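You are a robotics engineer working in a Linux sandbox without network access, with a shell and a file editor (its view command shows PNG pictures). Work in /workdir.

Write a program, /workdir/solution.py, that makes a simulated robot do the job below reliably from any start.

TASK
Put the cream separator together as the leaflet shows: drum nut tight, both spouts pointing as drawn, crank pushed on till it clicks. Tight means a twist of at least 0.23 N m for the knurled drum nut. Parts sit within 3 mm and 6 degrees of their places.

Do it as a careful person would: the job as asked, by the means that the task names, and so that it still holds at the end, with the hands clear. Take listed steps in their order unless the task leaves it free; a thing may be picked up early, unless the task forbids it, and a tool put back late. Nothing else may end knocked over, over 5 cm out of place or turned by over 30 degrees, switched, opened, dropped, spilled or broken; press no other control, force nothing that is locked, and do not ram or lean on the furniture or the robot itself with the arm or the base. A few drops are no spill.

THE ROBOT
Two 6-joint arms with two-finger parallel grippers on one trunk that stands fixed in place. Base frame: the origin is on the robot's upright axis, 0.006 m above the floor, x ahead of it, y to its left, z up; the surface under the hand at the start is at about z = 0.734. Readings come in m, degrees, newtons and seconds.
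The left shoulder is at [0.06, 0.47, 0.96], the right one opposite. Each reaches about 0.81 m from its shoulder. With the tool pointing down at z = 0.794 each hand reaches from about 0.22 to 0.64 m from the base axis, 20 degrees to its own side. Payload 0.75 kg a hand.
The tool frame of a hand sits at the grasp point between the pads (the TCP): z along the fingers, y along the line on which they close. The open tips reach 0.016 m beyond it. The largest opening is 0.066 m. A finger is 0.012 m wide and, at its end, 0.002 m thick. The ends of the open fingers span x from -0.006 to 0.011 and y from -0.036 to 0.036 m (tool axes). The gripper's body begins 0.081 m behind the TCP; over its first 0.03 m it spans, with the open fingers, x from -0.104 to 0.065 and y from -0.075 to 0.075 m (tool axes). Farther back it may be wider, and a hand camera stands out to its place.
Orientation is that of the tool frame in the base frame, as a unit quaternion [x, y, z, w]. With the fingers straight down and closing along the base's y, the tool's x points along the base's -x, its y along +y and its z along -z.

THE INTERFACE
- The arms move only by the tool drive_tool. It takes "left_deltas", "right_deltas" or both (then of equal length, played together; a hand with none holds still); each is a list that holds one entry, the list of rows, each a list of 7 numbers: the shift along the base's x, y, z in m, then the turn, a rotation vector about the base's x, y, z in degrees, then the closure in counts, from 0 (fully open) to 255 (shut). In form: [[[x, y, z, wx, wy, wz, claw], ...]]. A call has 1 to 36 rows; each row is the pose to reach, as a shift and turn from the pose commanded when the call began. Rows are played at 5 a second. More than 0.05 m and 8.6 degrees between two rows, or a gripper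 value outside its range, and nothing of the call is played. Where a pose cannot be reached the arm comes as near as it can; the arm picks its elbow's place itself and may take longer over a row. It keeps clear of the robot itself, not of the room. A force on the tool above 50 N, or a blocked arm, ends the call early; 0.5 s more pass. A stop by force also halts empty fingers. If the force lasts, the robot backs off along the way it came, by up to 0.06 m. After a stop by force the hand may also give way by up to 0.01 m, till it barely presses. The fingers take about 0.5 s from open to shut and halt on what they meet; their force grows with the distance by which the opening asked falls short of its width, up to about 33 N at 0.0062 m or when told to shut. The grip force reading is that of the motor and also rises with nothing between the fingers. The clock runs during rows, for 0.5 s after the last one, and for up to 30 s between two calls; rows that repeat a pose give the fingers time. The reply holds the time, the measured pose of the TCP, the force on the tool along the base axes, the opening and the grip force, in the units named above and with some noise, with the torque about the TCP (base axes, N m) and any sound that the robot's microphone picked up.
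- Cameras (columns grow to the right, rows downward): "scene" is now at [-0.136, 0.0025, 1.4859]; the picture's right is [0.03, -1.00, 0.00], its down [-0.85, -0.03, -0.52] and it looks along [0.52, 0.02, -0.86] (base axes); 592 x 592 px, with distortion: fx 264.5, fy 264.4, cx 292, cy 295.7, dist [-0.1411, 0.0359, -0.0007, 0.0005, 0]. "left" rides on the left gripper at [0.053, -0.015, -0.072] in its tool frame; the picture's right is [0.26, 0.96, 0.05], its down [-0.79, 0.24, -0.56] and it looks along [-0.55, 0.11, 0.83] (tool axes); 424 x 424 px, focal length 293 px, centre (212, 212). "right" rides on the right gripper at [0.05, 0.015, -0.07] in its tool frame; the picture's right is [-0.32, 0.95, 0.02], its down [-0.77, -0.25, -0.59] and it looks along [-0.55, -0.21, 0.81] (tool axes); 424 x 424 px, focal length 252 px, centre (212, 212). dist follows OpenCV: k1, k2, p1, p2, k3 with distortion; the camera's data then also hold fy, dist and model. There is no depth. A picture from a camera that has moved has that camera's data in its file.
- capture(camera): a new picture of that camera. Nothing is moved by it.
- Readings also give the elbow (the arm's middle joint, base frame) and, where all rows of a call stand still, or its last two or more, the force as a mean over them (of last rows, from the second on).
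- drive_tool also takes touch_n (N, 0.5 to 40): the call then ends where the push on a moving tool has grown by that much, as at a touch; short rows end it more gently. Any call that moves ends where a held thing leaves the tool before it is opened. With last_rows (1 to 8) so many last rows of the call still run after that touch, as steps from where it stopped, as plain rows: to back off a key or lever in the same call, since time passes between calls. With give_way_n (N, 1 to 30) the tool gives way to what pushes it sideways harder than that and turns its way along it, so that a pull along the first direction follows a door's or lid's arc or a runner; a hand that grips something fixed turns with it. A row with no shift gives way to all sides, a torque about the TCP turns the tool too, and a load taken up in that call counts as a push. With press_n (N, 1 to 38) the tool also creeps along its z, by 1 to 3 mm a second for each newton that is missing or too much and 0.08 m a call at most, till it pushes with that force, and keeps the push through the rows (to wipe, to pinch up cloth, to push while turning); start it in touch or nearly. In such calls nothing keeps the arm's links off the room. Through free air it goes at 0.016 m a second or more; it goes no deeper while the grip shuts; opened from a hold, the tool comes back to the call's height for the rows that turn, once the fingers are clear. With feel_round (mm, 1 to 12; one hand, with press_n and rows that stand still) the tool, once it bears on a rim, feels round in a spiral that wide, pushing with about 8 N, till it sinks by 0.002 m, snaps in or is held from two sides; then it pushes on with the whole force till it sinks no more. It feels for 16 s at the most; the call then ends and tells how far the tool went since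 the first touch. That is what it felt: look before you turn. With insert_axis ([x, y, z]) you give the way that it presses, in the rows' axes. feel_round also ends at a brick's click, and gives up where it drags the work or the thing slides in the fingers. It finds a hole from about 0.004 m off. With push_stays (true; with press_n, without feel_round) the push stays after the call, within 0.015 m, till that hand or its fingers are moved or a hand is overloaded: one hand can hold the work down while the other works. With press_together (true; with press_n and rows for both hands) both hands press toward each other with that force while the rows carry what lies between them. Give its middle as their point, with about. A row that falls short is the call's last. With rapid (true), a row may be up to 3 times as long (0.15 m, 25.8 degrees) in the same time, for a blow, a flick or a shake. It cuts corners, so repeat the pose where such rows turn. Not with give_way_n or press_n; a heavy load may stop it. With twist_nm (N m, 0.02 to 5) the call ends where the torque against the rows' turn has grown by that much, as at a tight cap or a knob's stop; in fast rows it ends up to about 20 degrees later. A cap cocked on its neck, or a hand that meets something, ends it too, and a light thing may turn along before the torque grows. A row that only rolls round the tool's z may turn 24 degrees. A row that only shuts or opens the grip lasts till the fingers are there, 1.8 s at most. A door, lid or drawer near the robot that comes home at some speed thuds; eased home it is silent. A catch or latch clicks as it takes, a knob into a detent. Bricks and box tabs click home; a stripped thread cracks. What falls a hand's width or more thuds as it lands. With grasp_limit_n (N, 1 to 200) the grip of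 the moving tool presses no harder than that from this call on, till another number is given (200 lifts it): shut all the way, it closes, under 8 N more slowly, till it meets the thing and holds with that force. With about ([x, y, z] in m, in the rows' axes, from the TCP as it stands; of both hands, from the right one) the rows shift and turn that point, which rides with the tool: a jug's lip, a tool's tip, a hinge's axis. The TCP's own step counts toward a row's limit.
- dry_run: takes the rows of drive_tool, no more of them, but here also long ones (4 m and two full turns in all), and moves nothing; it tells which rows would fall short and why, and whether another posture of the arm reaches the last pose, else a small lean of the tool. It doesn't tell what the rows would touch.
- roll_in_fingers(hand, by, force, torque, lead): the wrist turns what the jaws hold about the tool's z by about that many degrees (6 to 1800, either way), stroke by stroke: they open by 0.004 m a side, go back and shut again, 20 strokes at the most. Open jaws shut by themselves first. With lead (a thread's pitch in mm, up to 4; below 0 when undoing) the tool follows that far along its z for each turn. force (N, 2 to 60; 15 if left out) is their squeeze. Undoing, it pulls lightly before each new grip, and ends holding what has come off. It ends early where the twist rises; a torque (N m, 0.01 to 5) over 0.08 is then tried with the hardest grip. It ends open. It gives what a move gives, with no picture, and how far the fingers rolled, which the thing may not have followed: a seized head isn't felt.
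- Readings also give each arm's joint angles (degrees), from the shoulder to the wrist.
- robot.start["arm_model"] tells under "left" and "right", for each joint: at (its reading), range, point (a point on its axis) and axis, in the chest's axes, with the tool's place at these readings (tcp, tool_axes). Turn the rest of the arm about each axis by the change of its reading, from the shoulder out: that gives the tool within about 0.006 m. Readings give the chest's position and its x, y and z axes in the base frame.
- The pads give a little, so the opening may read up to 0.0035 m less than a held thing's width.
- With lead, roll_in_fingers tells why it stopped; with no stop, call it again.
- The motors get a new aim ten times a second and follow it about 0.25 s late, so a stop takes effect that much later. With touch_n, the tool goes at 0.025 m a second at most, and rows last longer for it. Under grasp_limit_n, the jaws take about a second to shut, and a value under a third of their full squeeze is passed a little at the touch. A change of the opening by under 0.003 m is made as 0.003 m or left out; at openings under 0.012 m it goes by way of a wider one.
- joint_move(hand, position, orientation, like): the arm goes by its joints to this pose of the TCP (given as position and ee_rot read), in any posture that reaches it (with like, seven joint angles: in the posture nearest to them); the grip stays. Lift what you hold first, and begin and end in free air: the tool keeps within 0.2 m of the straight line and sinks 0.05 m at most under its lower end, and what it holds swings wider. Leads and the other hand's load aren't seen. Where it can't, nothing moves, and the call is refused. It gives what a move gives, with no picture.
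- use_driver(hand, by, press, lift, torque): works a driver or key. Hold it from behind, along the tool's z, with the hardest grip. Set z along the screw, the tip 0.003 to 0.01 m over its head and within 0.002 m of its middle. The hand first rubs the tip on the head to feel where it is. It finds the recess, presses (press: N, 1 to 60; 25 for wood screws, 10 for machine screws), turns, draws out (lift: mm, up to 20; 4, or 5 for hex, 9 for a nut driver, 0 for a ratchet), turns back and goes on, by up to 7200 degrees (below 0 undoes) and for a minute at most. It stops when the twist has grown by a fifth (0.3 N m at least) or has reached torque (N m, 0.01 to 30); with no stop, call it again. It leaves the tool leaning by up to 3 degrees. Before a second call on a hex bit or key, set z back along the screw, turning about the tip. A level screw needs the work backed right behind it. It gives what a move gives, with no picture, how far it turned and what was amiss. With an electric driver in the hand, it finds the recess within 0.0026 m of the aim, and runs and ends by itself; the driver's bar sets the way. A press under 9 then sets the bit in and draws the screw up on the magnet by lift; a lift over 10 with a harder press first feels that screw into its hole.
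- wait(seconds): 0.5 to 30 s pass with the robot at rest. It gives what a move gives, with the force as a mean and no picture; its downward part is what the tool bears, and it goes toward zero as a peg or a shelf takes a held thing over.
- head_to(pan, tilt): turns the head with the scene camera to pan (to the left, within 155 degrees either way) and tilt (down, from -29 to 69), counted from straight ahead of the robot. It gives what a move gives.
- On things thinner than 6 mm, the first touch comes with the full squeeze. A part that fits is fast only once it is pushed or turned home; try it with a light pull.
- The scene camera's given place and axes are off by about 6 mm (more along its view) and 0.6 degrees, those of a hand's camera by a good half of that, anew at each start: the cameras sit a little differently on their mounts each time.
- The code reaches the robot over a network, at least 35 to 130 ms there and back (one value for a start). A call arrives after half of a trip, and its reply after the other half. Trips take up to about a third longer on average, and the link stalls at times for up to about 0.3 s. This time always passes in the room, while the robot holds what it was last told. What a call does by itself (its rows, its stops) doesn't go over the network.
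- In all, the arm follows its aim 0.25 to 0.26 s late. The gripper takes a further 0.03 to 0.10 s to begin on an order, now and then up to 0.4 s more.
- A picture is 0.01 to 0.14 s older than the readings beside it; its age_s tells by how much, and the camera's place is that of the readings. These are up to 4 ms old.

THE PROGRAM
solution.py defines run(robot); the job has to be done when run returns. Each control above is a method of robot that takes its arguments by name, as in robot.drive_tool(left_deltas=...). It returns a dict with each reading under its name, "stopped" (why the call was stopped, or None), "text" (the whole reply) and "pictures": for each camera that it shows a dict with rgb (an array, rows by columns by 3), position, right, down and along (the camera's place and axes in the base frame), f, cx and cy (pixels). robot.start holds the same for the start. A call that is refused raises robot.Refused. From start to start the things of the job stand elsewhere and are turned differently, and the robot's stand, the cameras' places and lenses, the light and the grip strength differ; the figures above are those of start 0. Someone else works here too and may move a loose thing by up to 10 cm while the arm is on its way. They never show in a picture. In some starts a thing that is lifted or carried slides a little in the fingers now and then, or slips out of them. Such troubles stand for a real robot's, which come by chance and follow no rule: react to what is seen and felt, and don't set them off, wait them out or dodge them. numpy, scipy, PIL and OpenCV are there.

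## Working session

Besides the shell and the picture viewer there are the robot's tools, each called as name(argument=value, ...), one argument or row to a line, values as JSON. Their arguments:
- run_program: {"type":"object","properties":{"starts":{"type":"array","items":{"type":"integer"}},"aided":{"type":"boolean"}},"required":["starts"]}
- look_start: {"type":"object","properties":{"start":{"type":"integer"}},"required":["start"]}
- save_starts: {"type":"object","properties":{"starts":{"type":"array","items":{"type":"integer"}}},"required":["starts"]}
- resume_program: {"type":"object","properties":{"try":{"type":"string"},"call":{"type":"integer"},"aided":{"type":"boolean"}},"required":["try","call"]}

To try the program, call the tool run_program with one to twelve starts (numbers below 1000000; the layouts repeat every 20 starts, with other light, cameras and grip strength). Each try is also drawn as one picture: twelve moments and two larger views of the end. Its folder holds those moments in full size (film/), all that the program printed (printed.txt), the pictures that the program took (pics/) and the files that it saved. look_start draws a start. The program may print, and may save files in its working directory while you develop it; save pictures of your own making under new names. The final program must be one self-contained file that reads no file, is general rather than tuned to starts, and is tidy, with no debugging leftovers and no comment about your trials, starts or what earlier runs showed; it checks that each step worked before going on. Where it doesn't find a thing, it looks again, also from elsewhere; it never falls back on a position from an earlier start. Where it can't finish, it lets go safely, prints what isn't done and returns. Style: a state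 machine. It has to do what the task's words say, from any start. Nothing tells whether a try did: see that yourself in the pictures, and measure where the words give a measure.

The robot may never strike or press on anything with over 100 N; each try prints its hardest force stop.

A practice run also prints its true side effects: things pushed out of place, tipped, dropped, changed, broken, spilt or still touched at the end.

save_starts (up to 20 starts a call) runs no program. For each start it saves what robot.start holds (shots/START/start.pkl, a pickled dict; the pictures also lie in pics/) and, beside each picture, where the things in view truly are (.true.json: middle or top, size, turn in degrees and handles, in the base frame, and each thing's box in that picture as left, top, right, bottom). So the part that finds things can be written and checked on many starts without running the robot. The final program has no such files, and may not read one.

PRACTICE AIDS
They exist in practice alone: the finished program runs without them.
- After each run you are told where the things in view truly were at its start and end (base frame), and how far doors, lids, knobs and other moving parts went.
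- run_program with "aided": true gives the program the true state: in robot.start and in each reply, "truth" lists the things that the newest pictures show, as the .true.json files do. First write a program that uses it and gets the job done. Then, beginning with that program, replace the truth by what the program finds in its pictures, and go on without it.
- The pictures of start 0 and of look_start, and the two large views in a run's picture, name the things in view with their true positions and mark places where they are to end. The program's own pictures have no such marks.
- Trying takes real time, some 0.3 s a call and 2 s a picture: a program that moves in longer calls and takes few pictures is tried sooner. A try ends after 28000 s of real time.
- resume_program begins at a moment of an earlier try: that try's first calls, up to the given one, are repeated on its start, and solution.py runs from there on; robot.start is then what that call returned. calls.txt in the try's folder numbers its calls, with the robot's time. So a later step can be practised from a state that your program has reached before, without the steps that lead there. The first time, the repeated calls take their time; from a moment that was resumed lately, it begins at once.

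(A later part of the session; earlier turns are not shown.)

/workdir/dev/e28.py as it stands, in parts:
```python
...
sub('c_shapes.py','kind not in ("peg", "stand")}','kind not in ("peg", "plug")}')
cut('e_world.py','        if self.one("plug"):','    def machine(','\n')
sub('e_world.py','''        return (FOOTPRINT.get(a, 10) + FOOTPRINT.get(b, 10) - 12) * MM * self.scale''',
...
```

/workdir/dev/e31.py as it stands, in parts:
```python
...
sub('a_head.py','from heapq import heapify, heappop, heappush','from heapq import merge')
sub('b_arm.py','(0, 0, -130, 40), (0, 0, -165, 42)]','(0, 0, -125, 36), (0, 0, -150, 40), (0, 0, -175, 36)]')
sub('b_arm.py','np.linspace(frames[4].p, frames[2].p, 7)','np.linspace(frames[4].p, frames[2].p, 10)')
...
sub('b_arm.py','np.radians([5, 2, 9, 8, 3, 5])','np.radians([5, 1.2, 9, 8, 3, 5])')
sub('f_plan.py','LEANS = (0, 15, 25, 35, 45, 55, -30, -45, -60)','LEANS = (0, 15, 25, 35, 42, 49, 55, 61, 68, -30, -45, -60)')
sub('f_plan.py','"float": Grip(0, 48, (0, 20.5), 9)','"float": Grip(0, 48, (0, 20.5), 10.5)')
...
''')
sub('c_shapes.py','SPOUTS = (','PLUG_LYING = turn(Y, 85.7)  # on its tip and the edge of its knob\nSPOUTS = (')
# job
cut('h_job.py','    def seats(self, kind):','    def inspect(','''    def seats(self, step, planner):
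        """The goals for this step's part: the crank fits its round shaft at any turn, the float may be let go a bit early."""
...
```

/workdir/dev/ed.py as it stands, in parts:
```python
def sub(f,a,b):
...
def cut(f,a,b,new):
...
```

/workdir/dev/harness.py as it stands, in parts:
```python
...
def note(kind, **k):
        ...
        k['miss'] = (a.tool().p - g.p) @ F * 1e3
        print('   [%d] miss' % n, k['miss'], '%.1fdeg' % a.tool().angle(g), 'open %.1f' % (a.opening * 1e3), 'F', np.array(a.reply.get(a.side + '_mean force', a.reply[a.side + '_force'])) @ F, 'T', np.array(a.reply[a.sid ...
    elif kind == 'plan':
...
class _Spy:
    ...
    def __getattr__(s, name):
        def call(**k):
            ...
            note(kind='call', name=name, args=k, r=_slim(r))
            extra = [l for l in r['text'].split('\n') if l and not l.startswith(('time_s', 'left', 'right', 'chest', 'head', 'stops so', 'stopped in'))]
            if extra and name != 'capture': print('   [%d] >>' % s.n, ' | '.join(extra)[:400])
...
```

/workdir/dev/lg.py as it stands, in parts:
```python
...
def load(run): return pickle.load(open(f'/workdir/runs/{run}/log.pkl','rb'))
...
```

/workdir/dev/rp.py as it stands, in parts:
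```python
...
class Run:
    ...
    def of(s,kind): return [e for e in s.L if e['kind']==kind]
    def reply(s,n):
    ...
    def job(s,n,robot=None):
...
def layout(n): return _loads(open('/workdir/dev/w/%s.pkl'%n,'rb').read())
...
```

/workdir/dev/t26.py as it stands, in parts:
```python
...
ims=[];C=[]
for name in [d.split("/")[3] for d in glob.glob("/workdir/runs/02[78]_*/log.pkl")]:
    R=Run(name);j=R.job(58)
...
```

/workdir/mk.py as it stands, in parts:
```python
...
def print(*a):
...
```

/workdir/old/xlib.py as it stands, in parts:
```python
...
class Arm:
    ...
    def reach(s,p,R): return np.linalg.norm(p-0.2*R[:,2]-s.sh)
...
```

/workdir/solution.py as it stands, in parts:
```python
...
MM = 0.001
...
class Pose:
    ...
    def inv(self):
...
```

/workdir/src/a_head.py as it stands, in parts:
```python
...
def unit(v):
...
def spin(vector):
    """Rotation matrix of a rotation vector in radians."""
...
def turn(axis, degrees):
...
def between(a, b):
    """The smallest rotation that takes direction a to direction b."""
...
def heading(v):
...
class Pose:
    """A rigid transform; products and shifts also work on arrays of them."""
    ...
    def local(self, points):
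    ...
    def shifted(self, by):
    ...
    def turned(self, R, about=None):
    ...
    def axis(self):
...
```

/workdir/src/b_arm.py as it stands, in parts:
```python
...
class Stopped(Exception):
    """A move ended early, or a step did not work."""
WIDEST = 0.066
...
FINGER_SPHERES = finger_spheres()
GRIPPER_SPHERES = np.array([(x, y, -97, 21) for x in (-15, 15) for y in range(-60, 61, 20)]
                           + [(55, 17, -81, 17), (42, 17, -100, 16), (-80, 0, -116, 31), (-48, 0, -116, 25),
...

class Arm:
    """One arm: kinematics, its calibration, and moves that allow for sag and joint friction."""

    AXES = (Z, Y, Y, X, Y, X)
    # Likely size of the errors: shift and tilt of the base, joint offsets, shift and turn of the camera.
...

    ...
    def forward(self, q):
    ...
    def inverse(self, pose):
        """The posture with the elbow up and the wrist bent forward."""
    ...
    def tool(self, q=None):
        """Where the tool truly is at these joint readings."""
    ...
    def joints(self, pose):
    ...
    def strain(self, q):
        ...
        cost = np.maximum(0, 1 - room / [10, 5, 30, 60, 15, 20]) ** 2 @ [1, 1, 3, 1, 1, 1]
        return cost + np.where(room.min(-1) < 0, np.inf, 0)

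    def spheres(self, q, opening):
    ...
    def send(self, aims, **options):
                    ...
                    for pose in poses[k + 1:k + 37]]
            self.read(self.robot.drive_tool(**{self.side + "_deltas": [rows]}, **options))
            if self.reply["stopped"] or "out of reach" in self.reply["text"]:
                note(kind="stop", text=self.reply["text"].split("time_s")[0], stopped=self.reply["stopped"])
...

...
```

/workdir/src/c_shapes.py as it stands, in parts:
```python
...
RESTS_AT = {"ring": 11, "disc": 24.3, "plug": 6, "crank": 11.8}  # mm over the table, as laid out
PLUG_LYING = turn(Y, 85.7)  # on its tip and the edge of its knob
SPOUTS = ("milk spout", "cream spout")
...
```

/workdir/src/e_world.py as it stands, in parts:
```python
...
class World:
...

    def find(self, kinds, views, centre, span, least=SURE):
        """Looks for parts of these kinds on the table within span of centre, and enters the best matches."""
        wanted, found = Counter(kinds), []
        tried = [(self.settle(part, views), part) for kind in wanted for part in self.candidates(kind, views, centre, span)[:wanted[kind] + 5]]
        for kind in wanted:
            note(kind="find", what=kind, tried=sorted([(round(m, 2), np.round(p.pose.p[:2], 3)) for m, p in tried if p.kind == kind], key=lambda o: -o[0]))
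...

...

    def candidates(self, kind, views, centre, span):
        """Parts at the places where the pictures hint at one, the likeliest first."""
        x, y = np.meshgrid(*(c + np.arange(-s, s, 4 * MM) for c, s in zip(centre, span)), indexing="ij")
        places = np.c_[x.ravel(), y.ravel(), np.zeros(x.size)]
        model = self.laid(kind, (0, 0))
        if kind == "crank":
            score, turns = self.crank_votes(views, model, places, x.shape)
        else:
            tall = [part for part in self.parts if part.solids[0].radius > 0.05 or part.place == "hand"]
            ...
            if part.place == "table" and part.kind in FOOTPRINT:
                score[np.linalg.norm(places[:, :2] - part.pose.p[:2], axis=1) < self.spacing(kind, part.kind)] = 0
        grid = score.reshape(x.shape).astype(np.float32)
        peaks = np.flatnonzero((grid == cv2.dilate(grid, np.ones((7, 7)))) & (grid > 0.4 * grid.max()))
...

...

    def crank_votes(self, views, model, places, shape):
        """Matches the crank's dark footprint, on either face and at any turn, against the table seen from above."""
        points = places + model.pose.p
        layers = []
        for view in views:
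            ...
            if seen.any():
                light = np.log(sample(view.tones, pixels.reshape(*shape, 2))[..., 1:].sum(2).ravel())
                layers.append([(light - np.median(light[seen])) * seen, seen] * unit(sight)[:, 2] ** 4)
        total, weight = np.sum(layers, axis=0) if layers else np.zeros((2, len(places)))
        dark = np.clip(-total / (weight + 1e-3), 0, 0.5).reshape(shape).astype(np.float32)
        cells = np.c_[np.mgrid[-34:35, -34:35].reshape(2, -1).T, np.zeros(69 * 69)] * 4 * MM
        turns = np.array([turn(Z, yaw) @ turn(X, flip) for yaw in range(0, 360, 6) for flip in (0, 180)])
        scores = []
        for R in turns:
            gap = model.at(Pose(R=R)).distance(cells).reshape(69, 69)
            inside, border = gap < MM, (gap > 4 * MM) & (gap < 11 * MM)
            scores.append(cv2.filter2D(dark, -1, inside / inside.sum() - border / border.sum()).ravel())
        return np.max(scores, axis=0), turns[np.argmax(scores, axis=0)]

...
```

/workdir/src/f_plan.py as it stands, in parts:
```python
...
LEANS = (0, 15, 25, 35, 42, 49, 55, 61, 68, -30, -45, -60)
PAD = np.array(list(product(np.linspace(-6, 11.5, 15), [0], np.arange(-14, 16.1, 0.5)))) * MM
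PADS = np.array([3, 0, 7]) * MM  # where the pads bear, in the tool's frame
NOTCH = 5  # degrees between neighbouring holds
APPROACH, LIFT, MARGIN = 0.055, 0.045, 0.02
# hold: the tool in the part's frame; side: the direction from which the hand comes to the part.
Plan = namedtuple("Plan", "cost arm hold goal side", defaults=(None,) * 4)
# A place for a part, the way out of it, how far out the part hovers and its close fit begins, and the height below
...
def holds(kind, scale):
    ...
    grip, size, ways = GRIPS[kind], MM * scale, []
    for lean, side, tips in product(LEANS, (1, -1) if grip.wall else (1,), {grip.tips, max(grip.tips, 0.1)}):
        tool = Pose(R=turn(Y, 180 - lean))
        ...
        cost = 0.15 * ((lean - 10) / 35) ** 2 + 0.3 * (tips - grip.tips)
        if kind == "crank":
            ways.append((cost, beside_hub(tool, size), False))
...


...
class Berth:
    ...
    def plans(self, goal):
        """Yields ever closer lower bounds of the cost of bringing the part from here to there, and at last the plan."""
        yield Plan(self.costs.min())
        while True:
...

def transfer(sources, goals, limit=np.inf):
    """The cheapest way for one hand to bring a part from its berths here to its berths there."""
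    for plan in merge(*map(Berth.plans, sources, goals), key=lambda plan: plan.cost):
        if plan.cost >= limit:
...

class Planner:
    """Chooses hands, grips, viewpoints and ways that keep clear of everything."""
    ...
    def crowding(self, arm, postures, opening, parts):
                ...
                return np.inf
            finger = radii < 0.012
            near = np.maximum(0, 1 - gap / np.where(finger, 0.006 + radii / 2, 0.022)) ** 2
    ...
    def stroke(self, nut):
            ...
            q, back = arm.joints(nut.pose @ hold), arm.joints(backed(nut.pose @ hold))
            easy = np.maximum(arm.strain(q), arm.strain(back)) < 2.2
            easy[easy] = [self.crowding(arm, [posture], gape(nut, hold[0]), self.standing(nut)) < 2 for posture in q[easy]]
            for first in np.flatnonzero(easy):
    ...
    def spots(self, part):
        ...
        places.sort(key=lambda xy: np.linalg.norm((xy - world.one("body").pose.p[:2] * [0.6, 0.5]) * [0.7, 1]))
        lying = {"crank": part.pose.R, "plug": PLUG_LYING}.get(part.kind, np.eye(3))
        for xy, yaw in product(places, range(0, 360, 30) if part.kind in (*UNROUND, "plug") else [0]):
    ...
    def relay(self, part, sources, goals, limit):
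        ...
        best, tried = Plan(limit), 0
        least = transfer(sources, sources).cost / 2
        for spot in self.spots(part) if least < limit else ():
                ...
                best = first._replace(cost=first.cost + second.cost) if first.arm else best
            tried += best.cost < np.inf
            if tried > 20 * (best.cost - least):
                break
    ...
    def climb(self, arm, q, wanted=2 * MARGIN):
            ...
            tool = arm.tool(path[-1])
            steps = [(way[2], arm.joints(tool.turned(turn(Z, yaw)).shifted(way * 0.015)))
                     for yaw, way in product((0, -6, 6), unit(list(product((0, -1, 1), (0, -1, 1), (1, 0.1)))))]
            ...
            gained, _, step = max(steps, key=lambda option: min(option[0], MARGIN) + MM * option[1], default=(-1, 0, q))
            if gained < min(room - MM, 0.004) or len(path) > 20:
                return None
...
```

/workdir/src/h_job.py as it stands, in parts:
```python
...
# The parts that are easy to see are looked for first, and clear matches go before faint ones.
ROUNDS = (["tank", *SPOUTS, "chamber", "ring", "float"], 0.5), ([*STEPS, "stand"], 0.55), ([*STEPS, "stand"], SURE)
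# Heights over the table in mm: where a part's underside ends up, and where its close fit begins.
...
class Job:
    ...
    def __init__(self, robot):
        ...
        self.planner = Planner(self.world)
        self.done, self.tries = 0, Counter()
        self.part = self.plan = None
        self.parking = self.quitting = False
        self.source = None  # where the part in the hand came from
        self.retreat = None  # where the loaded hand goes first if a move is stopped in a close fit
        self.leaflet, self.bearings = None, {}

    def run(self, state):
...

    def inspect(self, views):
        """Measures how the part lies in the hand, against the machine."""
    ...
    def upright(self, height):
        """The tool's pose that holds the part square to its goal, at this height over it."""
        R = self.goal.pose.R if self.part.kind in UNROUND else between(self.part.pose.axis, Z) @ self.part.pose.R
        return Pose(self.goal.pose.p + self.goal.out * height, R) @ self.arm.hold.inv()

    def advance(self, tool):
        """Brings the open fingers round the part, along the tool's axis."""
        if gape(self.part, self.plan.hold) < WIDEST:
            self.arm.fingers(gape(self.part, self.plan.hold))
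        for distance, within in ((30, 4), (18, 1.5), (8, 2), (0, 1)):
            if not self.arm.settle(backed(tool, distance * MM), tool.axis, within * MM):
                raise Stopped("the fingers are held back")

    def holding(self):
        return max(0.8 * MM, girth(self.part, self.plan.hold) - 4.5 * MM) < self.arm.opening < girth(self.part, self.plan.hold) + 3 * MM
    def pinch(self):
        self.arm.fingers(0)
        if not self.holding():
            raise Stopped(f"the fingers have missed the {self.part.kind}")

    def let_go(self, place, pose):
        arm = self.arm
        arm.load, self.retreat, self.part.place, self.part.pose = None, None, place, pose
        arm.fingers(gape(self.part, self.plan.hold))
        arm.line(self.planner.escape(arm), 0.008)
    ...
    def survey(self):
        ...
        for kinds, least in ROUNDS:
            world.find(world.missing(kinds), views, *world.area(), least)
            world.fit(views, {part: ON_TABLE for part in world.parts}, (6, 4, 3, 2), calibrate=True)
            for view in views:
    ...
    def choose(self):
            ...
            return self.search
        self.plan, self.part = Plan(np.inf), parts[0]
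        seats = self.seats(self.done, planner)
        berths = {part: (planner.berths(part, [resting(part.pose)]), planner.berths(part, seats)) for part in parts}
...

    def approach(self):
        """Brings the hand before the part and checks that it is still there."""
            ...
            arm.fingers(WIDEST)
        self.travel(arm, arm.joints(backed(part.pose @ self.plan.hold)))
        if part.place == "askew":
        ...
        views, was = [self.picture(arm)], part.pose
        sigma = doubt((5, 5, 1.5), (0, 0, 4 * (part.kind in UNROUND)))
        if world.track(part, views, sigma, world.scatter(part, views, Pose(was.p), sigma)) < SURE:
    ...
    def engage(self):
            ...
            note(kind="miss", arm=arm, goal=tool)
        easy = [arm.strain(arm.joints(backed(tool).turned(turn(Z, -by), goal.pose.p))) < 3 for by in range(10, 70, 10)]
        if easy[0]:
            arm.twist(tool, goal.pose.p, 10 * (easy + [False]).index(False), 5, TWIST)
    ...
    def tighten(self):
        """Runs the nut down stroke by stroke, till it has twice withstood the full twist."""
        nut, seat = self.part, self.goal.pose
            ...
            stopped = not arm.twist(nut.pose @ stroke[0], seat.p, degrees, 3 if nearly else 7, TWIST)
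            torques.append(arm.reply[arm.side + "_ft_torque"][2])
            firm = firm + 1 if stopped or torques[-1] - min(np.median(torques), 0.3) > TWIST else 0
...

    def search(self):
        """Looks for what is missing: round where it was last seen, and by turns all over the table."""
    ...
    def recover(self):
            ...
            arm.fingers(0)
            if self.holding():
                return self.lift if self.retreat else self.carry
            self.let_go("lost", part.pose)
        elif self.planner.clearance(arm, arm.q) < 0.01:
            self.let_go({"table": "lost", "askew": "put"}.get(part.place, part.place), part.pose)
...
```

```bash
cd /workdir/dev && cat > t33.py <<'E'
from rp import *
R=Run(sys.argv[1]);j=R.job(int(sys.argv[2]));b=j.world.one('body')
for n in range(int(sys.argv[2]),int(sys.argv[3])):
    e=R.calls[n]
    if e['name']!='drive_tool': print(n,e['name']);continue
    side=[k for k in e['args'] if 'deltas' in k][0][:-7];a=j.arms[side=='right'];a.read(e['r']);t=a.tool();rows=e['args'][side+'_deltas'][0]
    print(n,side[0],len(rows),rows[-1][-1],'pad',b.local(t(PADS))*1e3,'hd %.0f'%heading(t.R[:,1]),'open %.1f'%(a.opening*1e3),'F',np.array(e['r'][side+'_force']).round(),'Tz',e['r'][side+'_ft_torque'][2],(e['r']['stopped'] or '')[11:75].replace('hand): ',''))
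E
python t33.py 028:117 660 713; python t33.py 028:119 676 689; grep -i "nut" ../runs/028_start117/printed.txt | head
```

```text
660 r 3 255 pad [  0.3   0.9 230.5] hd -179 open 31.0 F [11.  5.  8.] Tz 0.45 
661 r 8 255 pad [ -1.3  -4.6 230.2] hd 160 open 30.2 F [21. 11.  1.] Tz 0.18 
662 r 3 83 pad [ -2.3  -4.3 229. ] hd 160 open 44.3 F [21. 11.  0.] Tz 0.17 
663 r 6 83 pad [ -0.6  -0.8 227.3] hd 180 open 44.3 F [-24. -11.  -3.] Tz -0.27 
664 r 2 83 pad [  0.3  -0.2 229.6] hd -180 open 44.3 F [-22. -12.  -4.] Tz 0.0 
665 r 3 255 pad [  0.1  -0.2 229.8] hd -180 open 31.0 F [-26. -13.   1.] Tz -0.16 
666 r 35 255 pad [ -1.6  -3.9 230.1] hd 155 open 29.9 F [-13.  -5.  -2.] Tz -0.37 row 10 (right the torque grew by the amount asked; the co
667 r 3 83 pad [ -3.7  -4.1 229.9] hd 155 open 45.0 F [-13.  -6.  -3.] Tz -0.17 
668 r 6 83 pad [  2.6   3.8 227.1] hd -180 open 45.0 F [-20.  -9.  -2.] Tz -0.09 
669 r 2 83 pad [ -2.   -1.6 229.7] hd 180 open 45.0 F [28. 15.  2.] Tz 0.24 
670 r 2 83 pad [ -0.5  -1.1 231. ] hd 180 open 45.0 F [15.  8. -1.] Tz 0.21 
671 r 3 255 pad [ -0.1  -1.2 231.1] hd 180 open 31.0 F [-11.  -3.  -4.] Tz -0.29 
672 r 8 255 pad [ -1.1  -4.3 230.8] hd 160 open 30.2 F [20. 11.  0.] Tz 0.21 
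673 r 3 83 pad [ -1.   -4.5 230.5] hd 160 open 44.3 F [11.  7. -2.] Tz -0.02 
674 r 6 83 pad [ -0.4  -1.1 230. ] hd 179 open 44.3 F [-22. -12.  -3.] Tz -0.22 
675 r 2 83 pad [  0.8   0.7 230.6] hd -180 open 44.3 F [-25. -13.  -4.] Tz -0.21 
676 r 3 255 pad [  0.3   0.8 230.6] hd -180 open 31.0 F [1. 0. 4.] Tz -0.06 
677 r 35 255 pad [ -2.   -4.3 230.4] hd 154 open 29.9 F [-12.  -6.  -7.] Tz -0.33 row 11 (right the torque grew by the amount asked; the co
678 r 3 83 pad [ -2.4  -4.4 231.2] hd 154 open 45.0 F [-15.  -7.  -3.] Tz -0.16 
679 r 6 83 pad [  3.    4.5 228. ] hd 180 open 45.0 F [-25. -12.  -4.] Tz -0.23 
680 r 2 83 pad [  0.7  -0.  230.7] hd -179 open 45.0 F [-26. -12.  -4.] Tz -0.22 
681 r 3 255 pad [  0.3  -0.1 230.6] hd -179 open 31.0 F [-25. -12.   0.] Tz -0.22 
682 r 8 255 pad [ -1.6  -5.3 230.6] hd 160 open 30.2 F [23. 14.  1.] Tz -0.15 
683 r 3 83 pad [ -3.   -5.4 228. ] hd 160 open 44.3 F [18. 10. -1.] Tz -0.18 
684 r 5 83 pad [ -1.3  -0.7 226.6] hd 180 open 44.3 F [-23. -12.  -3.] Tz -0.19 
685 r 2 83 pad [ -0.1   0.6 231. ] hd -180 open 44.3 F [-24. -12.  -4.] Tz -0.23 
686 r 3 255 pad [  0.    0.7 231.1] hd -180 open 31.0 F [1. 1. 3.] Tz 0.03 
687 r 35 255 pad [-11.4  -0.4 228. ] hd 84 open 29.9 F [-32. -30.   2.] Tz 0.0 
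688 r 3 83 pad [ -2.9  -0.3 223.3] hd 84 open 44.6 F [-2. -2.  2.] Tz -0.2 
689 r 21 83 pad [  0.6  -0.9 230.4] hd 180 open 44.6 F [-25. -12.  -4.] Tz -0.25 
690 r 2 83 pad [  0.6   0.5 231.3] hd -180 open 44.6 F [-24. -13.  -5.] Tz -0.21 
691 r 3 255 pad [  0.3   0.6 231.4] hd -179 open 31.0 F [ 0. -1.  4.] Tz 0.24 
692 r 35 255 pad [ -5.4  -6.5 238.1] hd 133 open 0.0 F [-4. -3. -1.] Tz -0.04 row 17 (right the held thing left the tool; the commanded
693 r 3 83 pad [ -5.9  -6.  239.1] hd 133 open 44.3 F [5. 4. 3.] Tz 0.07 
694 r 8 83 pad [-30.4 -36.  271.6] hd 133 open 44.3 F [15. 12. -0.] Tz -0.07 
695 r 3 0 pad [-30.7 -36.  271.8] hd 133 open 65.9 F [15. 12. -1.] Tz -0.07 
696 r 16 0 pad [ -0.3 -24.2 279.4] hd 170 open 65.9 F [-19. -10.  -5.] Tz -0.05 
697 joint_move
698 r 3 83 pad [ -1.9 -30.7 243.2] hd 170 open 45.0 F [27. 15.  5.] Tz 0.13 
699 r 3 83 pad [ -4.8 -20.9 242.8] hd 170 open 45.0 F [10.  5. -1.] Tz 0.18 
700 r 2 83 pad [ -2.5 -13.1 245.8] hd 170 open 45.0 F [-18. -11.  -5.] Tz 0.01 
701 r 2 83 pad [ -1.5 -12.  247. ] hd 170 open 45.0 F [-23. -14.  -5.] Tz -0.15 
702 r 2 83 pad [ -0.1 -10.6 245.9] hd 170 open 45.0 F [-22. -14.  -5.] Tz 0.02 
703 r 2 83 pad [ -0.4  -4.7 237.6] hd 170 open 45.0 F [-15. -10.  -1.] Tz 0.18 
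704 r 2 83 pad [  0.1  -0.7 230.1] hd 170 open 45.0 F [-21. -13.  -4.] Tz 0.09 
705 r 3 255 pad [ -0.   -0.5 230.2] hd 170 open 31.3 F [-15. -10.  -0.] Tz -0.05 
706 r 32 255 pad [  0.2   3.2 230.7] hd 166 open 31.0 F [-21. -11.  -8.] Tz -0.45 row 3 (right the torque grew by the amount asked; the com
707 r 3 83 pad [ -0.6   2.7 234.7] hd 167 open 45.0 F [-21. -12.  -6.] Tz -0.15 
708 r 2 83 pad [  1.9   0.9 237.5] hd 171 open 45.0 F [-25. -14.  -5.] Tz -0.17 
709 r 2 83 pad [  3.3   0.8 233.6] hd 170 open 45.0 F [7. 3. 7.] Tz 0.17 
710 r 2 83 pad [ -0.9  -0.4 226.3] hd 171 open 45.0 F [-5. -3.  0.] Tz 0.0 
711 r 2 83 pad [ -0.1  -0.  220.5] hd 170 open 45.0 F [26. 17.  3.] Tz 0.12 
712 r 3 255 pad [ -0.4   0.1 220.3] hd 170 open 39.6 F [27. 17.  3.] Tz 0.08 
676 r 3 255 pad [  0.3   0.4 231.5] hd 170 open 30.3 F [-19. -14.  -0.] Tz 0.02 
677 r 25 255 pad [ -0.    0.2 231. ] hd 101 open 30.0 F [-14. -21.   0.] Tz 0.24 
678 r 3 83 pad [  0.1   0.2 231. ] hd 101 open 45.0 F [-4. -6. -1.] Tz 0.09 
679 r 15 83 pad [ -0.3  -0.5 223.8] hd 170 open 45.0 F [-26. -18.  -5.] Tz -0.2 
680 r 2 83 pad [ -1.1   0.1 230.3] hd 170 open 45.0 F [-25. -16.  -7.] Tz -0.22 
681 r 3 255 pad [  0.1  -1.2 230.3] hd 170 open 29.7 F [-28. -19.  -1.] Tz -0.17 
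682 r 25 255 pad [ -0.6  -0.6 230.2] hd 137 open 29.7 F [-9. -8. -0.] Tz -0.34 row 13 (right the torque grew by the amount asked; the co
683 r 3 83 pad [ -0.9  -0.4 230.2] hd 137 open 44.7 F [ 0. -0. -1.] Tz -0.01 
684 r 8 83 pad [  0.9   0.1 226.3] hd 170 open 44.7 F [-25. -17.  -6.] Tz -0.26 
685 r 2 83 pad [  0.5   1.2 231.8] hd 171 open 44.7 F [-27. -18.  -5.] Tz -0.19 
686 r 2 83 pad [  0.6   0.5 220.9] hd 171 open 44.7 F [-25. -17.  -6.] Tz -0.19 
687 r 2 83 pad [ -0.4  -2.5 218.3] hd 169 open 44.7 F [29. 20.  4.] Tz 0.18 
688 r 3 255 pad [ -0.5  -2.5 217.9] hd 169 open 38.4 F [14.  9. -1.] Tz 0.15 
tighten: the fingers have missed the nut
```

```bash
cd /workdir/dev && python - <<'E'
from rp import *
T=Counter()
for d in sorted(glob.glob('/workdir/runs/02[78]_*/log.pkl')):
    L=pickle.load(open(d,'rb'))
    for e in L:
        if e['kind']=='call' and (e['r'].get('stopped') or 'out of reach' in e['r']['text']): T[re.sub(r'[\d.]+|left|right','',e['r']['text'].split('time_s')[0].split('stops so')[0])]+=1
    S=[e for e in L if e['kind']=='stroke']
    if S: print(d[14:-8],len(S),S[0]['degrees'],'%.1f'%S[0]['left'],'medT %.2f'%np.median([e['T'] for e in S]),' '.join('%s%.1f/%.1f'%('S' if e['stopped'] else 'c' if e['degrees']==20 else '',e['left'],e['T']) for i,e in enumerate(S) if e['stopped'] or e['degrees']==20 or e['left']==0 or e['T']>.45))
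for k,v in T.items(): print(v,k)
E
```

```text
028_start100 21 100 8.9 medT 0.23 S1.0/-0.3 c1.0/0.6
028_start111 17 130 8.1 medT 0.18 S0.0/0.1 S0.0/-0.4
028_start115 24 110 10.1 medT 0.18 S0.0/-0.3 S0.0/-0.3
028_start117 35 100 8.9 medT 0.24 0.2/0.5 S0.0/-0.4 c0.0/0.2 S0.0/-0.4 c0.0/0.2 S0.0/-0.4 c0.0/0.2 S0.0/-0.3 c0.0/-0.1 0.0/0.0 S0.0/-0.5 0.0/0.5 S0.0/-0.3 c0.0/0.4
028_start118 19 130 8.9 medT 0.18 S0.0/-0.3 S0.0/-0.4
028_start119 28 70 7.9 medT 0.27 S0.6/-0.3 S0.6/-0.2 S0.6/-0.5
32 
```

```bash
cd /workdir/dev && python - <<'E'
from rp import *
T=Counter()
for d in sorted(glob.glob('/workdir/runs/02[78]_*/log.pkl')):
    L=pickle.load(open(d,'rb'))
    for e in L:
        if e['kind']=='call' and (e['r'].get('stopped') or 'out of reach' in e['r']['text']): T[re.sub(r'[\d.]+|left|right','',e['r'].get('stopped') or [l for l in e['r']['text'].split('\n') if 'out of' in l][0])]+=1;last=e if 'torque' in (e['r'].get('stopped') or '') else globals().get('last')
for k,v in T.items(): print(v,k)
print(last['r']['text'][-600:]);print([k for k in last['r'] if not k.startswith('left')])
E
```

```text
5  hand out of reach, approached as far as the arm can: row  (row : the arm can't take that pose from this posture; short by  m and  degrees)
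4 stopped in row  ( hand): the force on the tool passed its limit at  N (the readings are from after the stop); the commanded pose is now the measured one
6 stopped in row  ( hand): the held thing  the tool; the commanded pose is now the measured one
17 stopped in row  ( hand): the torque grew by the amount asked; the commanded pose is now the measured one
 -0.0065, 0.9852]
right_ee_rot: [-0.583, 0.722, 0.233, 0.29]
right_force: [-22.8, -13.4, -9.5]
right_ft_torque: [0.09, -0.33, -0.45]
right_opening: 0.03
right_grasp_force: 32.8
right_joint angles: [35.8, 47.7, 0.0, 40.0, 31.7, 61.0, -49.8]
right_elbow: [0.2721, -0.317, 1.1179]
right joints allow a turn about the tool's z of: [220.0, -120.0]
chest position: [0.0002, 0.0001, 0.9601]
chest axes: [[1.0, 0.0, -0.0002], [0.0, 1.0, -0.0001], [0.0002, 0.0001, 1.0]]
head pan, tilt: [0.0, 48.0]
stopped in row 3 (right hand): the torque grew by the amount asked; the commanded pose is now the measured one
['stopped', 'text', 'time_s', 'right_position', 'right_ee_rot', 'right_force', 'right_ft_torque', 'right_opening', 'right_grasp_force', 'right_joint angles', 'right_elbow', "right joints allow a turn about the tool's z of", 'chest position', 'chest axes', 'head pan, tilt', 'stopped in row 3 (right hand)', 'pictures']
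```

```bash
cd /workdir/dev && cat > t34.py <<'E'
from rp import *
R=Run(sys.argv[1]);n0=int(sys.argv[2]);j=R.job(n0);a=j.arms[sys.argv[4]=='r'];s=[e for e in R.of('state') if e['n']<=n0][-1]['n']
np.set_printoptions(precision=2)
for n in range(s+1,int(sys.argv[3])):
    e=R.calls[n];k=a.side+'_deltas';q0,a0=a.q,a.aim
    if e['name']=='joint_move' and e['args']['hand']==a.side: a.aim=a.inverse(Pose(e['args']['position'],Rotation.from_quat(e['args']['orientation']).as_matrix()))
    elif k in e['args']:
        r=e['args'][k][0][-1];a.aim=a.inverse(a.forward(a.aim).turned(spin(np.radians(r[3:6]))).shifted(r[:3]))
    else: continue
    a.read(e['r'])
    if e['r']['stopped']: a.aim=a.q-a.band(a.q)[:,0]
    tau=np.r_[e['r'][a.side+'_force'],e['r'][a.side+'_ft_torque']]@a.jacobian(a.q,a.tool().p)
    if n>=n0: print(n,'S' if e['r']['stopped'] else ' ','daim',np.degrees(a.aim-a0)[:3],'dq',np.degrees(a.q-q0)[:3],'lag',np.degrees(a.q-a.aim)[:3],'tau',tau[:3].round(1))
E
python t34.py 028:119 672 702 r
```

```text
672   daim [17.15 -1.99  3.62] dq [16.94 -1.67  3.01] lag [-0.12  0.36  0.97] tau [-3.5 -0.6  4.4]
673   daim [ 0. -0.  0.] dq [-0.01  0.06 -0.11] lag [-0.13  0.42  0.86] tau [-1.2  1.6  2.5]
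674   daim [-17.25   2.07  -3.79] dq [-16.98   2.02  -3.85] lag [0.14 0.37 0.8 ] tau [3.  2.3 5.8]
675   daim [ 0.1  0.  -0. ] dq [ 0.02  0.58 -1.23] lag [ 0.05  0.95 -0.43] tau [3.2 3.2 6.2]
676   daim [-0. -0.  0.] dq [ 0.01  0.06 -0.08] lag [ 0.06  1.01 -0.51] tau [ 1.9 -0.4  3.1]
677   daim [17.19 -2.42  5.62] dq [16.83 -3.59  7.03] lag [-0.3  -0.17  0.9 ] tau [-3.5 -1.1  3.1]
678   daim [ 0. -0.  0.] dq [-0.01  0.02 -0.04] lag [-0.31 -0.15  0.86] tau [-0.7  0.4  1.3]
679   daim [-17.25   2.06  -3.78] dq [-16.73   2.77  -4.1 ] lag [0.21 0.56 0.55] tau [3.1 2.2 5.8]
680   daim [-0.08  0.   -1.19] dq [-0.08  0.1  -1.23] lag [0.21 0.66 0.5 ] tau [3.1 3.3 6.1]
681   daim [-0. -0.  0.] dq [-0.15 -0.12  0.24] lag [0.06 0.54 0.74] tau [ 3.1 -0.8  4.3]
682 S daim [  8.28 -12.5   21.71] dq [  8.05 -11.09  20.37] lag [-0.17  1.95 -0.59] tau [ 0.2 -0.5  1.8]
683   daim [-0. -0.  0.] dq [ 0.    0.04 -0.12] lag [-0.17  2.   -0.71] tau [-0.2  0.8  0.4]
684   daim [ -7.99  11.91 -20.14] dq [ -7.84  11.43 -20.4 ] lag [-0.01  1.51 -0.96] tau [2.9 2.7 5.9]
685   daim [-0.1  -0.03 -0.77] dq [-0.07  0.94 -2.78] lag [ 0.02  2.48 -2.97] tau [3.5 2.2 5.6]
686   daim [-0.1   0.95 -0.31] dq [-0.05  1.13 -0.51] lag [ 0.07  2.66 -3.17] tau [3.1 2.9 5.7]
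687   daim [ 0.29 -4.34  4.88] dq [ 0.04 -2.59  5.54] lag [-0.19  4.41 -2.51] tau [-3.1 -1.5 -6. ]
688   daim [-0. -0.  0.] dq [-0.01 -0.21  0.54] lag [-0.21  4.21 -1.97] tau [-2.   0.8 -2. ]
689   daim [-0. -0.  0.] dq [ 0.09  0.11 -0.27] lag [-0.11  4.31 -2.23] tau [-2.8  1.2 -2.2]
690   daim [-3.01 -8.5   8.27] dq [-2.85 -9.58 10.12] lag [ 0.04  3.23 -0.39] tau [-2.3 -0.7 -5.6]
691   daim [-0. -0.  0.] dq [-0.01 -0.04  0.09] lag [ 0.03  3.19 -0.29] tau [0.5 0.1 0.8]
692   daim [-0.17  3.49 -4.77] dq [-0.24  1.91 -5.42] lag [-0.04  1.62 -0.95] tau [3.3 2.7 6.3]
693   daim [0.04 0.62 0.74] dq [-0.01  0.07  1.57] lag [-0.1   1.06 -0.12] tau [-1.7 -2.9 -3.8]
694   daim [-0. -0.  0.] dq [ 0.03 -0.05  0.43] lag [-0.07  1.01  0.31] tau [-1.1 -3.1 -4.2]
695   daim [ 1.53  3.12 -3.88] dq [ 1.43  2.33 -2.92] lag [-0.17  0.23  1.27] tau [2.2 2.  5.7]
696   daim [ 0.66  2.19 -2.49] dq [ 0.63  2.67 -3.46] lag [-0.2  0.7  0.3] tau [3.  2.6 6.2]
697   daim [ 0.55  1.34 -1.07] dq [ 0.54  1.5  -1.29] lag [-0.21  0.87  0.08] tau [2.5 2.2 5.8]
698   daim [ 0.42  1.27 -1.36] dq [ 0.51  1.12 -1.25] lag [-0.11  0.72  0.2 ] tau [ 1.4 -0.   2.7]
699   daim [-0.4   0.1  -0.05] dq [-0.16  0.05  0.18] lag [0.14 0.67 0.43] tau [-0.6 -3.6 -3.6]
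700   daim [-0. -0.  0.] dq [-0.01  0.06 -0.14] lag [0.13 0.73 0.29] tau [ 0.7 -1.7 -1.4]
701 S daim [ 1.04 -3.42  4.69] dq [ 0.74 -2.15  3.79] lag [-0.17  2.   -0.61] tau [3.  5.  6.9]
```

```bash
cd /workdir/dev && cat > e32.py <<'E'
from ed import *
# --- arm
cut('b_arm.py','GRIPPER_SPHERES = np.array(','\n\n\nclass Arm','''# The rail and its edges, the camera, the housing and the wrist.
GRIPPER_SPHERES = np.array([*product((-6.5, 6.5), range(-60, 61, 20), [-95.5], [15.5]),
                            *product((-16.5, 16.5), range(-70, 71, 20), (-86, -105), [6]),
                            (55, 17, -81, 17), (42, 17, -100, 16), (-80, 0, -116, 31), (-48, 0, -116, 25),
                            (0, 0, -125, 36), (0, 0, -150, 40), (0, 0, -175, 36)]) * MM''')
# --- planner
f='f_plan.py'
sub(f,'''PAD = np.array(list''','''# Lean, roll and sideways shift in mm: holds for a part that cannot be got at squarely.
MAKESHIFTS = [(lean, -11 * side, 3 * side) for lean in range(33, 62, 3) for side in (1, -1)]
PAD = np.array(list''')
cut(f,'    for lean, side, tips in product(LEANS','        if kind == "crank":','''    stances = [(lean, 0, 0) for lean in LEANS] + MAKESHIFTS * (not grip.wall and kind not in ("disc", "crank"))
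    for (lean, roll, aside), side, tips in product(stances, (1, -1) if grip.wall else (1,), {grip.tips, max(grip.tips, 0.1)}):
        tool = Pose(R=turn(Y, 180 - lean))
        tool = tool.shifted(Z * (tips * size - tool(PAD)[:, 2].min()))
        points = tool(PAD)
        bearing = points[(points[:, 2] > grip.band[0] * size) & (points[:, 2] < grip.band[1] * size)].mean(0)
        tool = tool.turned(turn(X, -side * grip.flare) @ turn(tool.axis, roll), bearing)
        tool = tool.shifted([-bearing[0], side * grip.wall * size + aside * MM, 0])
        cost = 0.15 * ((lean - 10) / 35) ** 2 + 0.3 * (tips - grip.tips) + 4 * bool(roll)
''')
sub(f,'''APPROACH, LIFT, MARGIN = 0.055, 0.045, 0.02
''','''APPROACH, LIFT, MARGIN = 0.055, 0.045, 0.02
STRIDES = Pose(*zip(*product(unit(list(product((0, -1, 1), (0, -1, 1), (1, 0.1)))) * 0.015, [turn(Z, yaw) for yaw in (0, -6, 6)])))
''')
cut(f,'        yield Plan(self.costs.min())','\n\ndef transfer','''        yield Plan(2 * self.base_cost)
        yield Plan(goal.costs.min() + self.base_cost)
        while True:
            total = goal.costs + (self.costs.min() if self.alike else self.costs.min(0))
            end, k = np.unravel_index(total.argmin(), total.shape)
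            start, j = np.unravel_index(self.costs.argmin(), self.costs.shape) if self.alike else (self.costs[:, k].argmin(), k)
            yield Plan(total.min())
            berth, entry = min((goal, (end, k)), (self, (start, j)), key=lambda option: option[0].checks[option[1]])
            if berth.checks[entry] == 2:
                break
            berth.refine(*entry)
        place = goal.ends[end]._replace(pose=goal.ends[end].pose @ self.hold[k] @ self.hold[j].inv())
        yield Plan(total.min(), self.arm, self.hold[j], place, self.side(start, j))
''')
sub(f,'''class Planner:''','''def effort(berths):
    """The cost of the best hold at these berths."""
    return transfer(berths, berths).cost / 2


class Planner:''')
cut(f,'            finger = radii < 0.012','        return cost\n','''            finger = np.arange(len(radii)) < 2 * len(FINGER_SPHERES)
            near = np.maximum(0, 1 - gap / np.where(finger, 0.006 + radii / 2, 0.024)) ** 2
            cost += near[finger].max() + 4 * near[~finger].max()
''')
sub(f,'''            easy = np.maximum(arm.strain(q), arm.strain(back)) < 2.2
''','''            strains = np.maximum(arm.strain(q), arm.strain(back))
            easy = strains < min(strains.min() + 1, 2.5)
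''')
cut(f,'        least = transfer(sources, sources).cost / 2','            tried +=','''        here, there = effort(sources), effort(goals)
        for spot in self.spots(part) if here + there < limit else ():
            second = transfer(goals[0].planner.berths(part, [resting(spot)]), goals, best.cost - here)
            if second.arm:
                first = transfer(sources, self.berths(part, [resting(spot, self.world.table + 0.2 * MM)]), best.cost - second.cost)
                best = first._replace(cost=first.cost + second.cost) if first.arm else best
''')
sub(f,'if tried > 20 * (best.cost - least):','if tried > 20 * (best.cost - here - there):')
cut(f,'            steps = [(way[2], arm.joints','            if gained < min','''            steps = arm.joints(Pose(tool.p + STRIDES.p, STRIDES.R @ tool.R))
            liking = 0.2 * STRIDES.p[:, 2] - MM * arm.strain(steps)
            enough, merit, gained, step = MARGIN + 3 * MM * max(0, len(path) - 6), -1, -1, q
            for k in np.argsort(-liking):
                if enough + liking[k] <= merit:
                    break
                gap = self.clearance(arm, steps[k])
                if min(gap, enough) + liking[k] > merit:
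                    merit, gained, step = min(gap, enough) + liking[k], gap, steps[k]
''')
sub(f,'or len(path) > 20:','or len(path) > 24:')
# --- job
f='h_job.py'
sub(f,'''([*STEPS, "stand"], 0.55), ([*STEPS, "stand"], SURE)''','''*(([*STEPS, "stand"], least) for least in (0.55, 0.4, SURE))''')
sub(f,'''        self.leaflet, self.bearings = None, {}
''','''        self.leaflet, self.bearings, self.dues = None, {}, {}
''')
sub(f,'''    def inspect(self, views):''','''    def due(self, part):
        """The step at which a part is best picked up: its own, unless the growing machine would hem it in."""
        def cost(step):
            return effort(self.foresee(step).berths(part, [resting(part.pose)]))

        own = STEPS.index(part.kind)
        if part not in self.dues:
            late = cost(own)
            early = [(cost(step) + 2.5, step) for step in range(self.done, own) if late > 4 and (STEPS[step] != "disc" or step == self.done)]
            self.dues[part] = min([(late, own), *early], key=lambda option: option[0])[1]
        return self.dues[part]

    def inspect(self, views):''')
sub(f,'between(self.part.pose.axis, Z) @ self.part.pose.R','between(self.part.pose.axis, self.goal.pose.axis) @ self.part.pose.R')
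cut(f,'    def advance(self, tool):','    def holding','''    def advance(self, tool):
        """Brings the open fingers round the part."""
        if gape(self.part, self.plan.hold) < WIDEST:
            self.arm.fingers(gape(self.part, self.plan.hold))
        for distance, within in ((30, 4), (18, 1.5), (8, 2), (0, 1)):
            if not self.arm.settle(tool.shifted(self.plan.side * distance * MM), -self.plan.side, within * MM):
                raise Stopped("the fingers are held back")

''')
sub(f,'''        arm.fingers(gape(self.part, self.plan.hold))
        arm.line(self.planner.escape''','''        self.dues.pop(self.part, None)
        if self.part.kind == "plug":  # the barely opened fingers keep it from rolling away
            arm.fingers(girth(self.part, self.plan.hold) + 3 * MM)
            self.robot.wait(seconds=2)
        arm.fingers(gape(self.part, self.plan.hold))
        arm.line(self.planner.escape''')
sub(f,'''        self.plan, self.part = Plan(np.inf), parts[0]
''','''        for part in self.world.parts:
            if part.place == "table" and part.kind != kind and part.kind in STEPS[self.done:] and self.due(part) <= self.done:
                self.part = part
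                return self.set_aside
        self.plan, self.part = Plan(np.inf), parts[0]
''')
sub(f,'''    def approach(self):''','''    def set_aside(self):
        """Plans to bring a later step's part to a spot where it will still be within reach."""
        part, step = self.part, STEPS.index(self.part.kind)
        later = self.foresee(step)
        plan = self.planner.relay(part, self.planner.berths(part, [resting(part.pose)]), later.berths(part, self.seats(step, later)), np.inf)
        note(kind="plan", plan=plan)
        if not plan.arm:
            self.dues[part] = step
            return self.choose
        self.plan, self.parking = plan, True
        return self.approach

    def approach(self):''')
sub(f,'self.travel(arm, arm.joints(backed(part.pose @ self.plan.hold)))','self.travel(arm, arm.joints((part.pose @ self.plan.hold).shifted(self.plan.side * APPROACH)))')
sub(f,'4 * (part.kind in UNROUND)))','4 * (part.kind in UNROUND or was.axis[2] < 0.5)))')
sub(f,'''        easy = [arm.strain(arm.joints(backed(tool).turned(turn(Z, -by), goal.pose.p))) < 3 for by in range(10, 70, 10)]
''','''        easy = [all(arm.strain(arm.joints(pose.turned(turn(Z, -by), goal.pose.p))) < 2.2 for pose in (tool, backed(tool)))
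                for by in range(10, 70, 10)]
''')
cut(f,'        """Runs the nut down stroke by stroke','    def search','''        """Runs the nut down stroke by stroke, till it withstands the full twist, and again from a fresh grip."""
        nut, seat = self.part, self.goal.pose
        arm, stroke = self.planner.stroke(nut)
        if not arm:
            raise Unfinished("no hand can turn the nut")
        tool, span = nut.pose @ stroke[0], 10 * (len(stroke) - 1)
        self.plan, sinks = Plan(0, arm, stroke[0], self.goal, -tool.axis), THREAD_PITCH * MM * span / 360
        self.travel(arm, arm.joints(backed(tool)))
        self.advance(tool)
        while True:
            self.count("tighten the nut", 5400 // span)
            self.pinch()
            nearly = nut.pose.p[2] - sinks < seat.p[2] + 1.5 * MM
            turned = arm.twist(nut.pose @ stroke[0], seat.p, span, 3 if nearly else 7, TWIST)
            note(kind="stroke", degrees=span, stopped=not turned, left=(nut.pose.p[2] - seat.p[2]) / MM, T=arm.reply[arm.side + "_ft_torque"][2])
            if not turned:
                break
            self.stalls *= nearly
            nut.pose.p[2] = max(seat.p[2], nut.pose.p[2] - sinks)
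            arm.fingers(gape(nut, stroke[0]))
            arm.follow([arm.joints(nut.pose @ hold) for hold in stroke[-2::-1]])
            if not arm.settle(nut.pose @ stroke[0], 0 * Z, 1.5 * MM):
                raise Stopped("the fingers are held back")
        self.stalls += 1
        self.let_go("put" if self.stalls > 1 else "thread", nut.pose)
        return self.verify if self.stalls > 1 else self.tighten

''')
sub(f,'''        self.done, self.tries = 0, Counter()
''','''        self.done, self.tries = 0, Counter()
        self.stalls = 0  # how often the nut has withstood the full twist
''')
sub(f,'''            if self.holding():
                return self.lift if self.retreat else self.carry
            self.let_go("lost", part.pose)
''','''            if not self.holding():
                self.let_go("lost", part.pose)
            elif part.kind == "nut" and np.linalg.norm(part.pose.p - self.goal.pose.p) < self.goal.entry + 3 * MM and not self.parking:
                self.let_go("thread", Pose(self.goal.pose.p + Z * self.height))
            else:
                return self.lift if self.retreat else self.carry
''')
# --- world
f='e_world.py'
sub(f,'''        tried = [(self.settle(part, views), part) for kind in wanted for part in self.candidates(kind, views, centre, span)[:wanted[kind] + 5]]
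''','''        tried = [(self.settle(part, views), part) for kind in wanted for model in self.models(kind, fallen)
                 for part in self.candidates(model, views, centre, span)[:wanted[kind] + max(5, 24 // len(wanted))]]
''')
sub(f,'def find(self, kinds, views, centre, span, least=SURE):','def find(self, kinds, views, centre, span, least, fallen=True):')
sub(f,'''    def candidates(self, kind, views, centre, span):
''','''    def models(self, kind, fallen):
        """A part as it is laid out, and, if it may have fallen, as it would lie on the bare table."""
        models = [self.laid(kind, (0, 0))]
        if fallen and kind in ("ring", "disc", "plug"):
            models.append(Part(kind, Pose(Z * self.table), self.scale))
        if fallen and kind in LYING:
            models.append(Part(kind, Pose(Z * self.table + LYING[kind].p * self.scale, LYING[kind].R), self.scale))
        return models

    def candidates(self, model, views, centre, span):
''')
sub(f,'''        model = self.laid(kind, (0, 0))
        if kind == "crank":
            score, turns = self.crank_votes(views, model, places, x.shape)
''','''        kind = model.kind
        if kind == "crank" or model.pose.axis[2] < 0.5:
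            score, turns = self.footprint_votes(views, model, places, x.shape)
''')
sub(f,'''                score[np.linalg.norm(places[:, :2] - part.pose.p[:2], axis=1) < self.spacing(kind, part.kind)] = 0
''','''                away = np.linalg.norm(places[:, :2] - part.pose.p[:2], axis=1)
                score[away < self.spacing(kind, part.kind)] = 0
                score[away < 0.03] *= 1 + ((kind, part.kind) == ("plug", "stand"))
''')
cut(f,'    def crank_votes','        layers = []','''    def footprint_votes(self, views, model, places, shape):
        """Matches the dark crank on either face, or the white plug, at any turn against the table seen from above."""
        tint, sign, flips = ([0, 1, 1], -1, (0, 180)) if model.kind == "crank" else ([1, 0, 0], 1, [0])
        points = places + model.pose.p
''')
sub(f,'''pixels.reshape(*shape, 2))[..., 1:].sum(2).ravel())''','''pixels.reshape(*shape, 2)) @ tint).ravel()''')
sub(f,'dark = np.clip(-total /','contrast = np.clip(sign * total /')
sub(f,'turn(Z, yaw) @ turn(X, flip) for yaw in range(0, 360, 6) for flip in (0, 180)])','turn(Z, yaw) @ turn(X, flip) @ model.pose.R for yaw in range(0, 360, 6) for flip in flips])')
sub(f,'.distance(cells).reshape','.distance(cells + Z * 3 * MM).reshape')
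sub(f,'cv2.filter2D(dark,','cv2.filter2D(contrast,')
sub('c_shapes.py','PLUG_LYING = turn(Y, 85.7)  # on its tip and the edge of its knob','LYING = {"plug": Pose(Z * 5.5 * MM, turn(Y, 85.7)), "disc": Pose(Z * 11.2 * MM)}  # on its side; on the board')
sub('f_plan.py','"plug": PLUG_LYING}','"plug": LYING["plug"].R}')
sub('h_job.py','views, *world.area(), least)\n            world.fit','views, *world.area(), least, least < 0.5)\n            world.fit')
E
python e32.py && cat > t27.py <<'E'
"""offline feasibility of the whole job through the state machine's own choices: t27.py LAYOUT..."""
from rp import *
import rp,io,contextlib
def simulate(j,verbose=False):
    j.dues={};out=[];rp._G['_JOB']=j
    while j.done<len(STEPS):
        t0=time.process_time()
        try:
            with contextlib.redirect_stdout(io.StringIO()):
                s=j.choose;early=False
                while s.__name__ in('choose','set_aside'): early=s.__name__=='set_aside';s=s()
        except Unfinished as e:
            out.append('FAIL %s%s'%(STEPS[j.done],' (tries)' if 'tries' in str(e) else ' src %.1f'%effort(j.planner.berths(j.part,[resting(j.part.pose)]))));j.part=[p for p in j.world.parts if p.kind==STEPS[j.done] and p.place=='table'][0];j.part.pose=j.seats(j.done,j.planner)[0].pose;j.part.place='machine';j.done+=1;j.tries.clear();continue
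        t=time.process_time()-t0;p=j.part;P=j.planner;a=j.arm;tool=p.pose@j.plan.hold
        if j.plan.cost>5 or j.parking or t>10: out.append('%s%s %.1f%s%s'%(p.kind[:5],'@%d'%j.done if early else '>' if j.parking else '',j.plan.cost,'m'*bool(abs(j.plan.hold.R[2,1])>.05 and not GRIPS[p.kind].wall),' %.0fs'%t if t>10 else ''))
        p.pose=j.goal.pose;j.dues.pop(p,None)
        if not j.parking: p.place='machine';j.done+=1;j.tries.clear()
    return out
if __name__=='__main__':
  for n in sys.argv[1:]:
    j=layout(n);t0=time.process_time();w=j.world
    if not w.one('plug'): w.parts.append(w.laid('plug',w.one('stand').pose.p))
    out=simulate(j);print(n,'%.0fs'%(time.process_time()-t0),', '.join(out),flush=True)
E
timeout 560 python t27.py 13 11 0 1 2 3 4 6 7 & timeout 560 python t27.py 16 15 19 8 9 10 17 18; wait
```

```text
16 27s ring 4.0 14s, FAIL cover src inf, milk > 1.0
15 15s 
19 26s cream> 2.2
13 103s ring 7.7 40s, top d 16.9m 13s, milk > 0.7, tank> 2.6
8 39s ring 2.8 16s, cream> 0.9
9 19s cream> 1.5
10 74s ring 3.2 19s
17 29s ring 2.4 11s, cream> 2.6
18 21s 
11 257s ring 2.4 242s, cream> 0.7, tank> 0.2, plug 8.1
0 47s ring 2.4 17s, milk > 0.8, cream 6.5
1 34s ring 3.0 11s, cream> 1.1
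2 18s milk > 1.0
3 23s ring 3.8 11s
4 28s milk > 0.6, cream> 1.3
6 37s tank> 0.2
```

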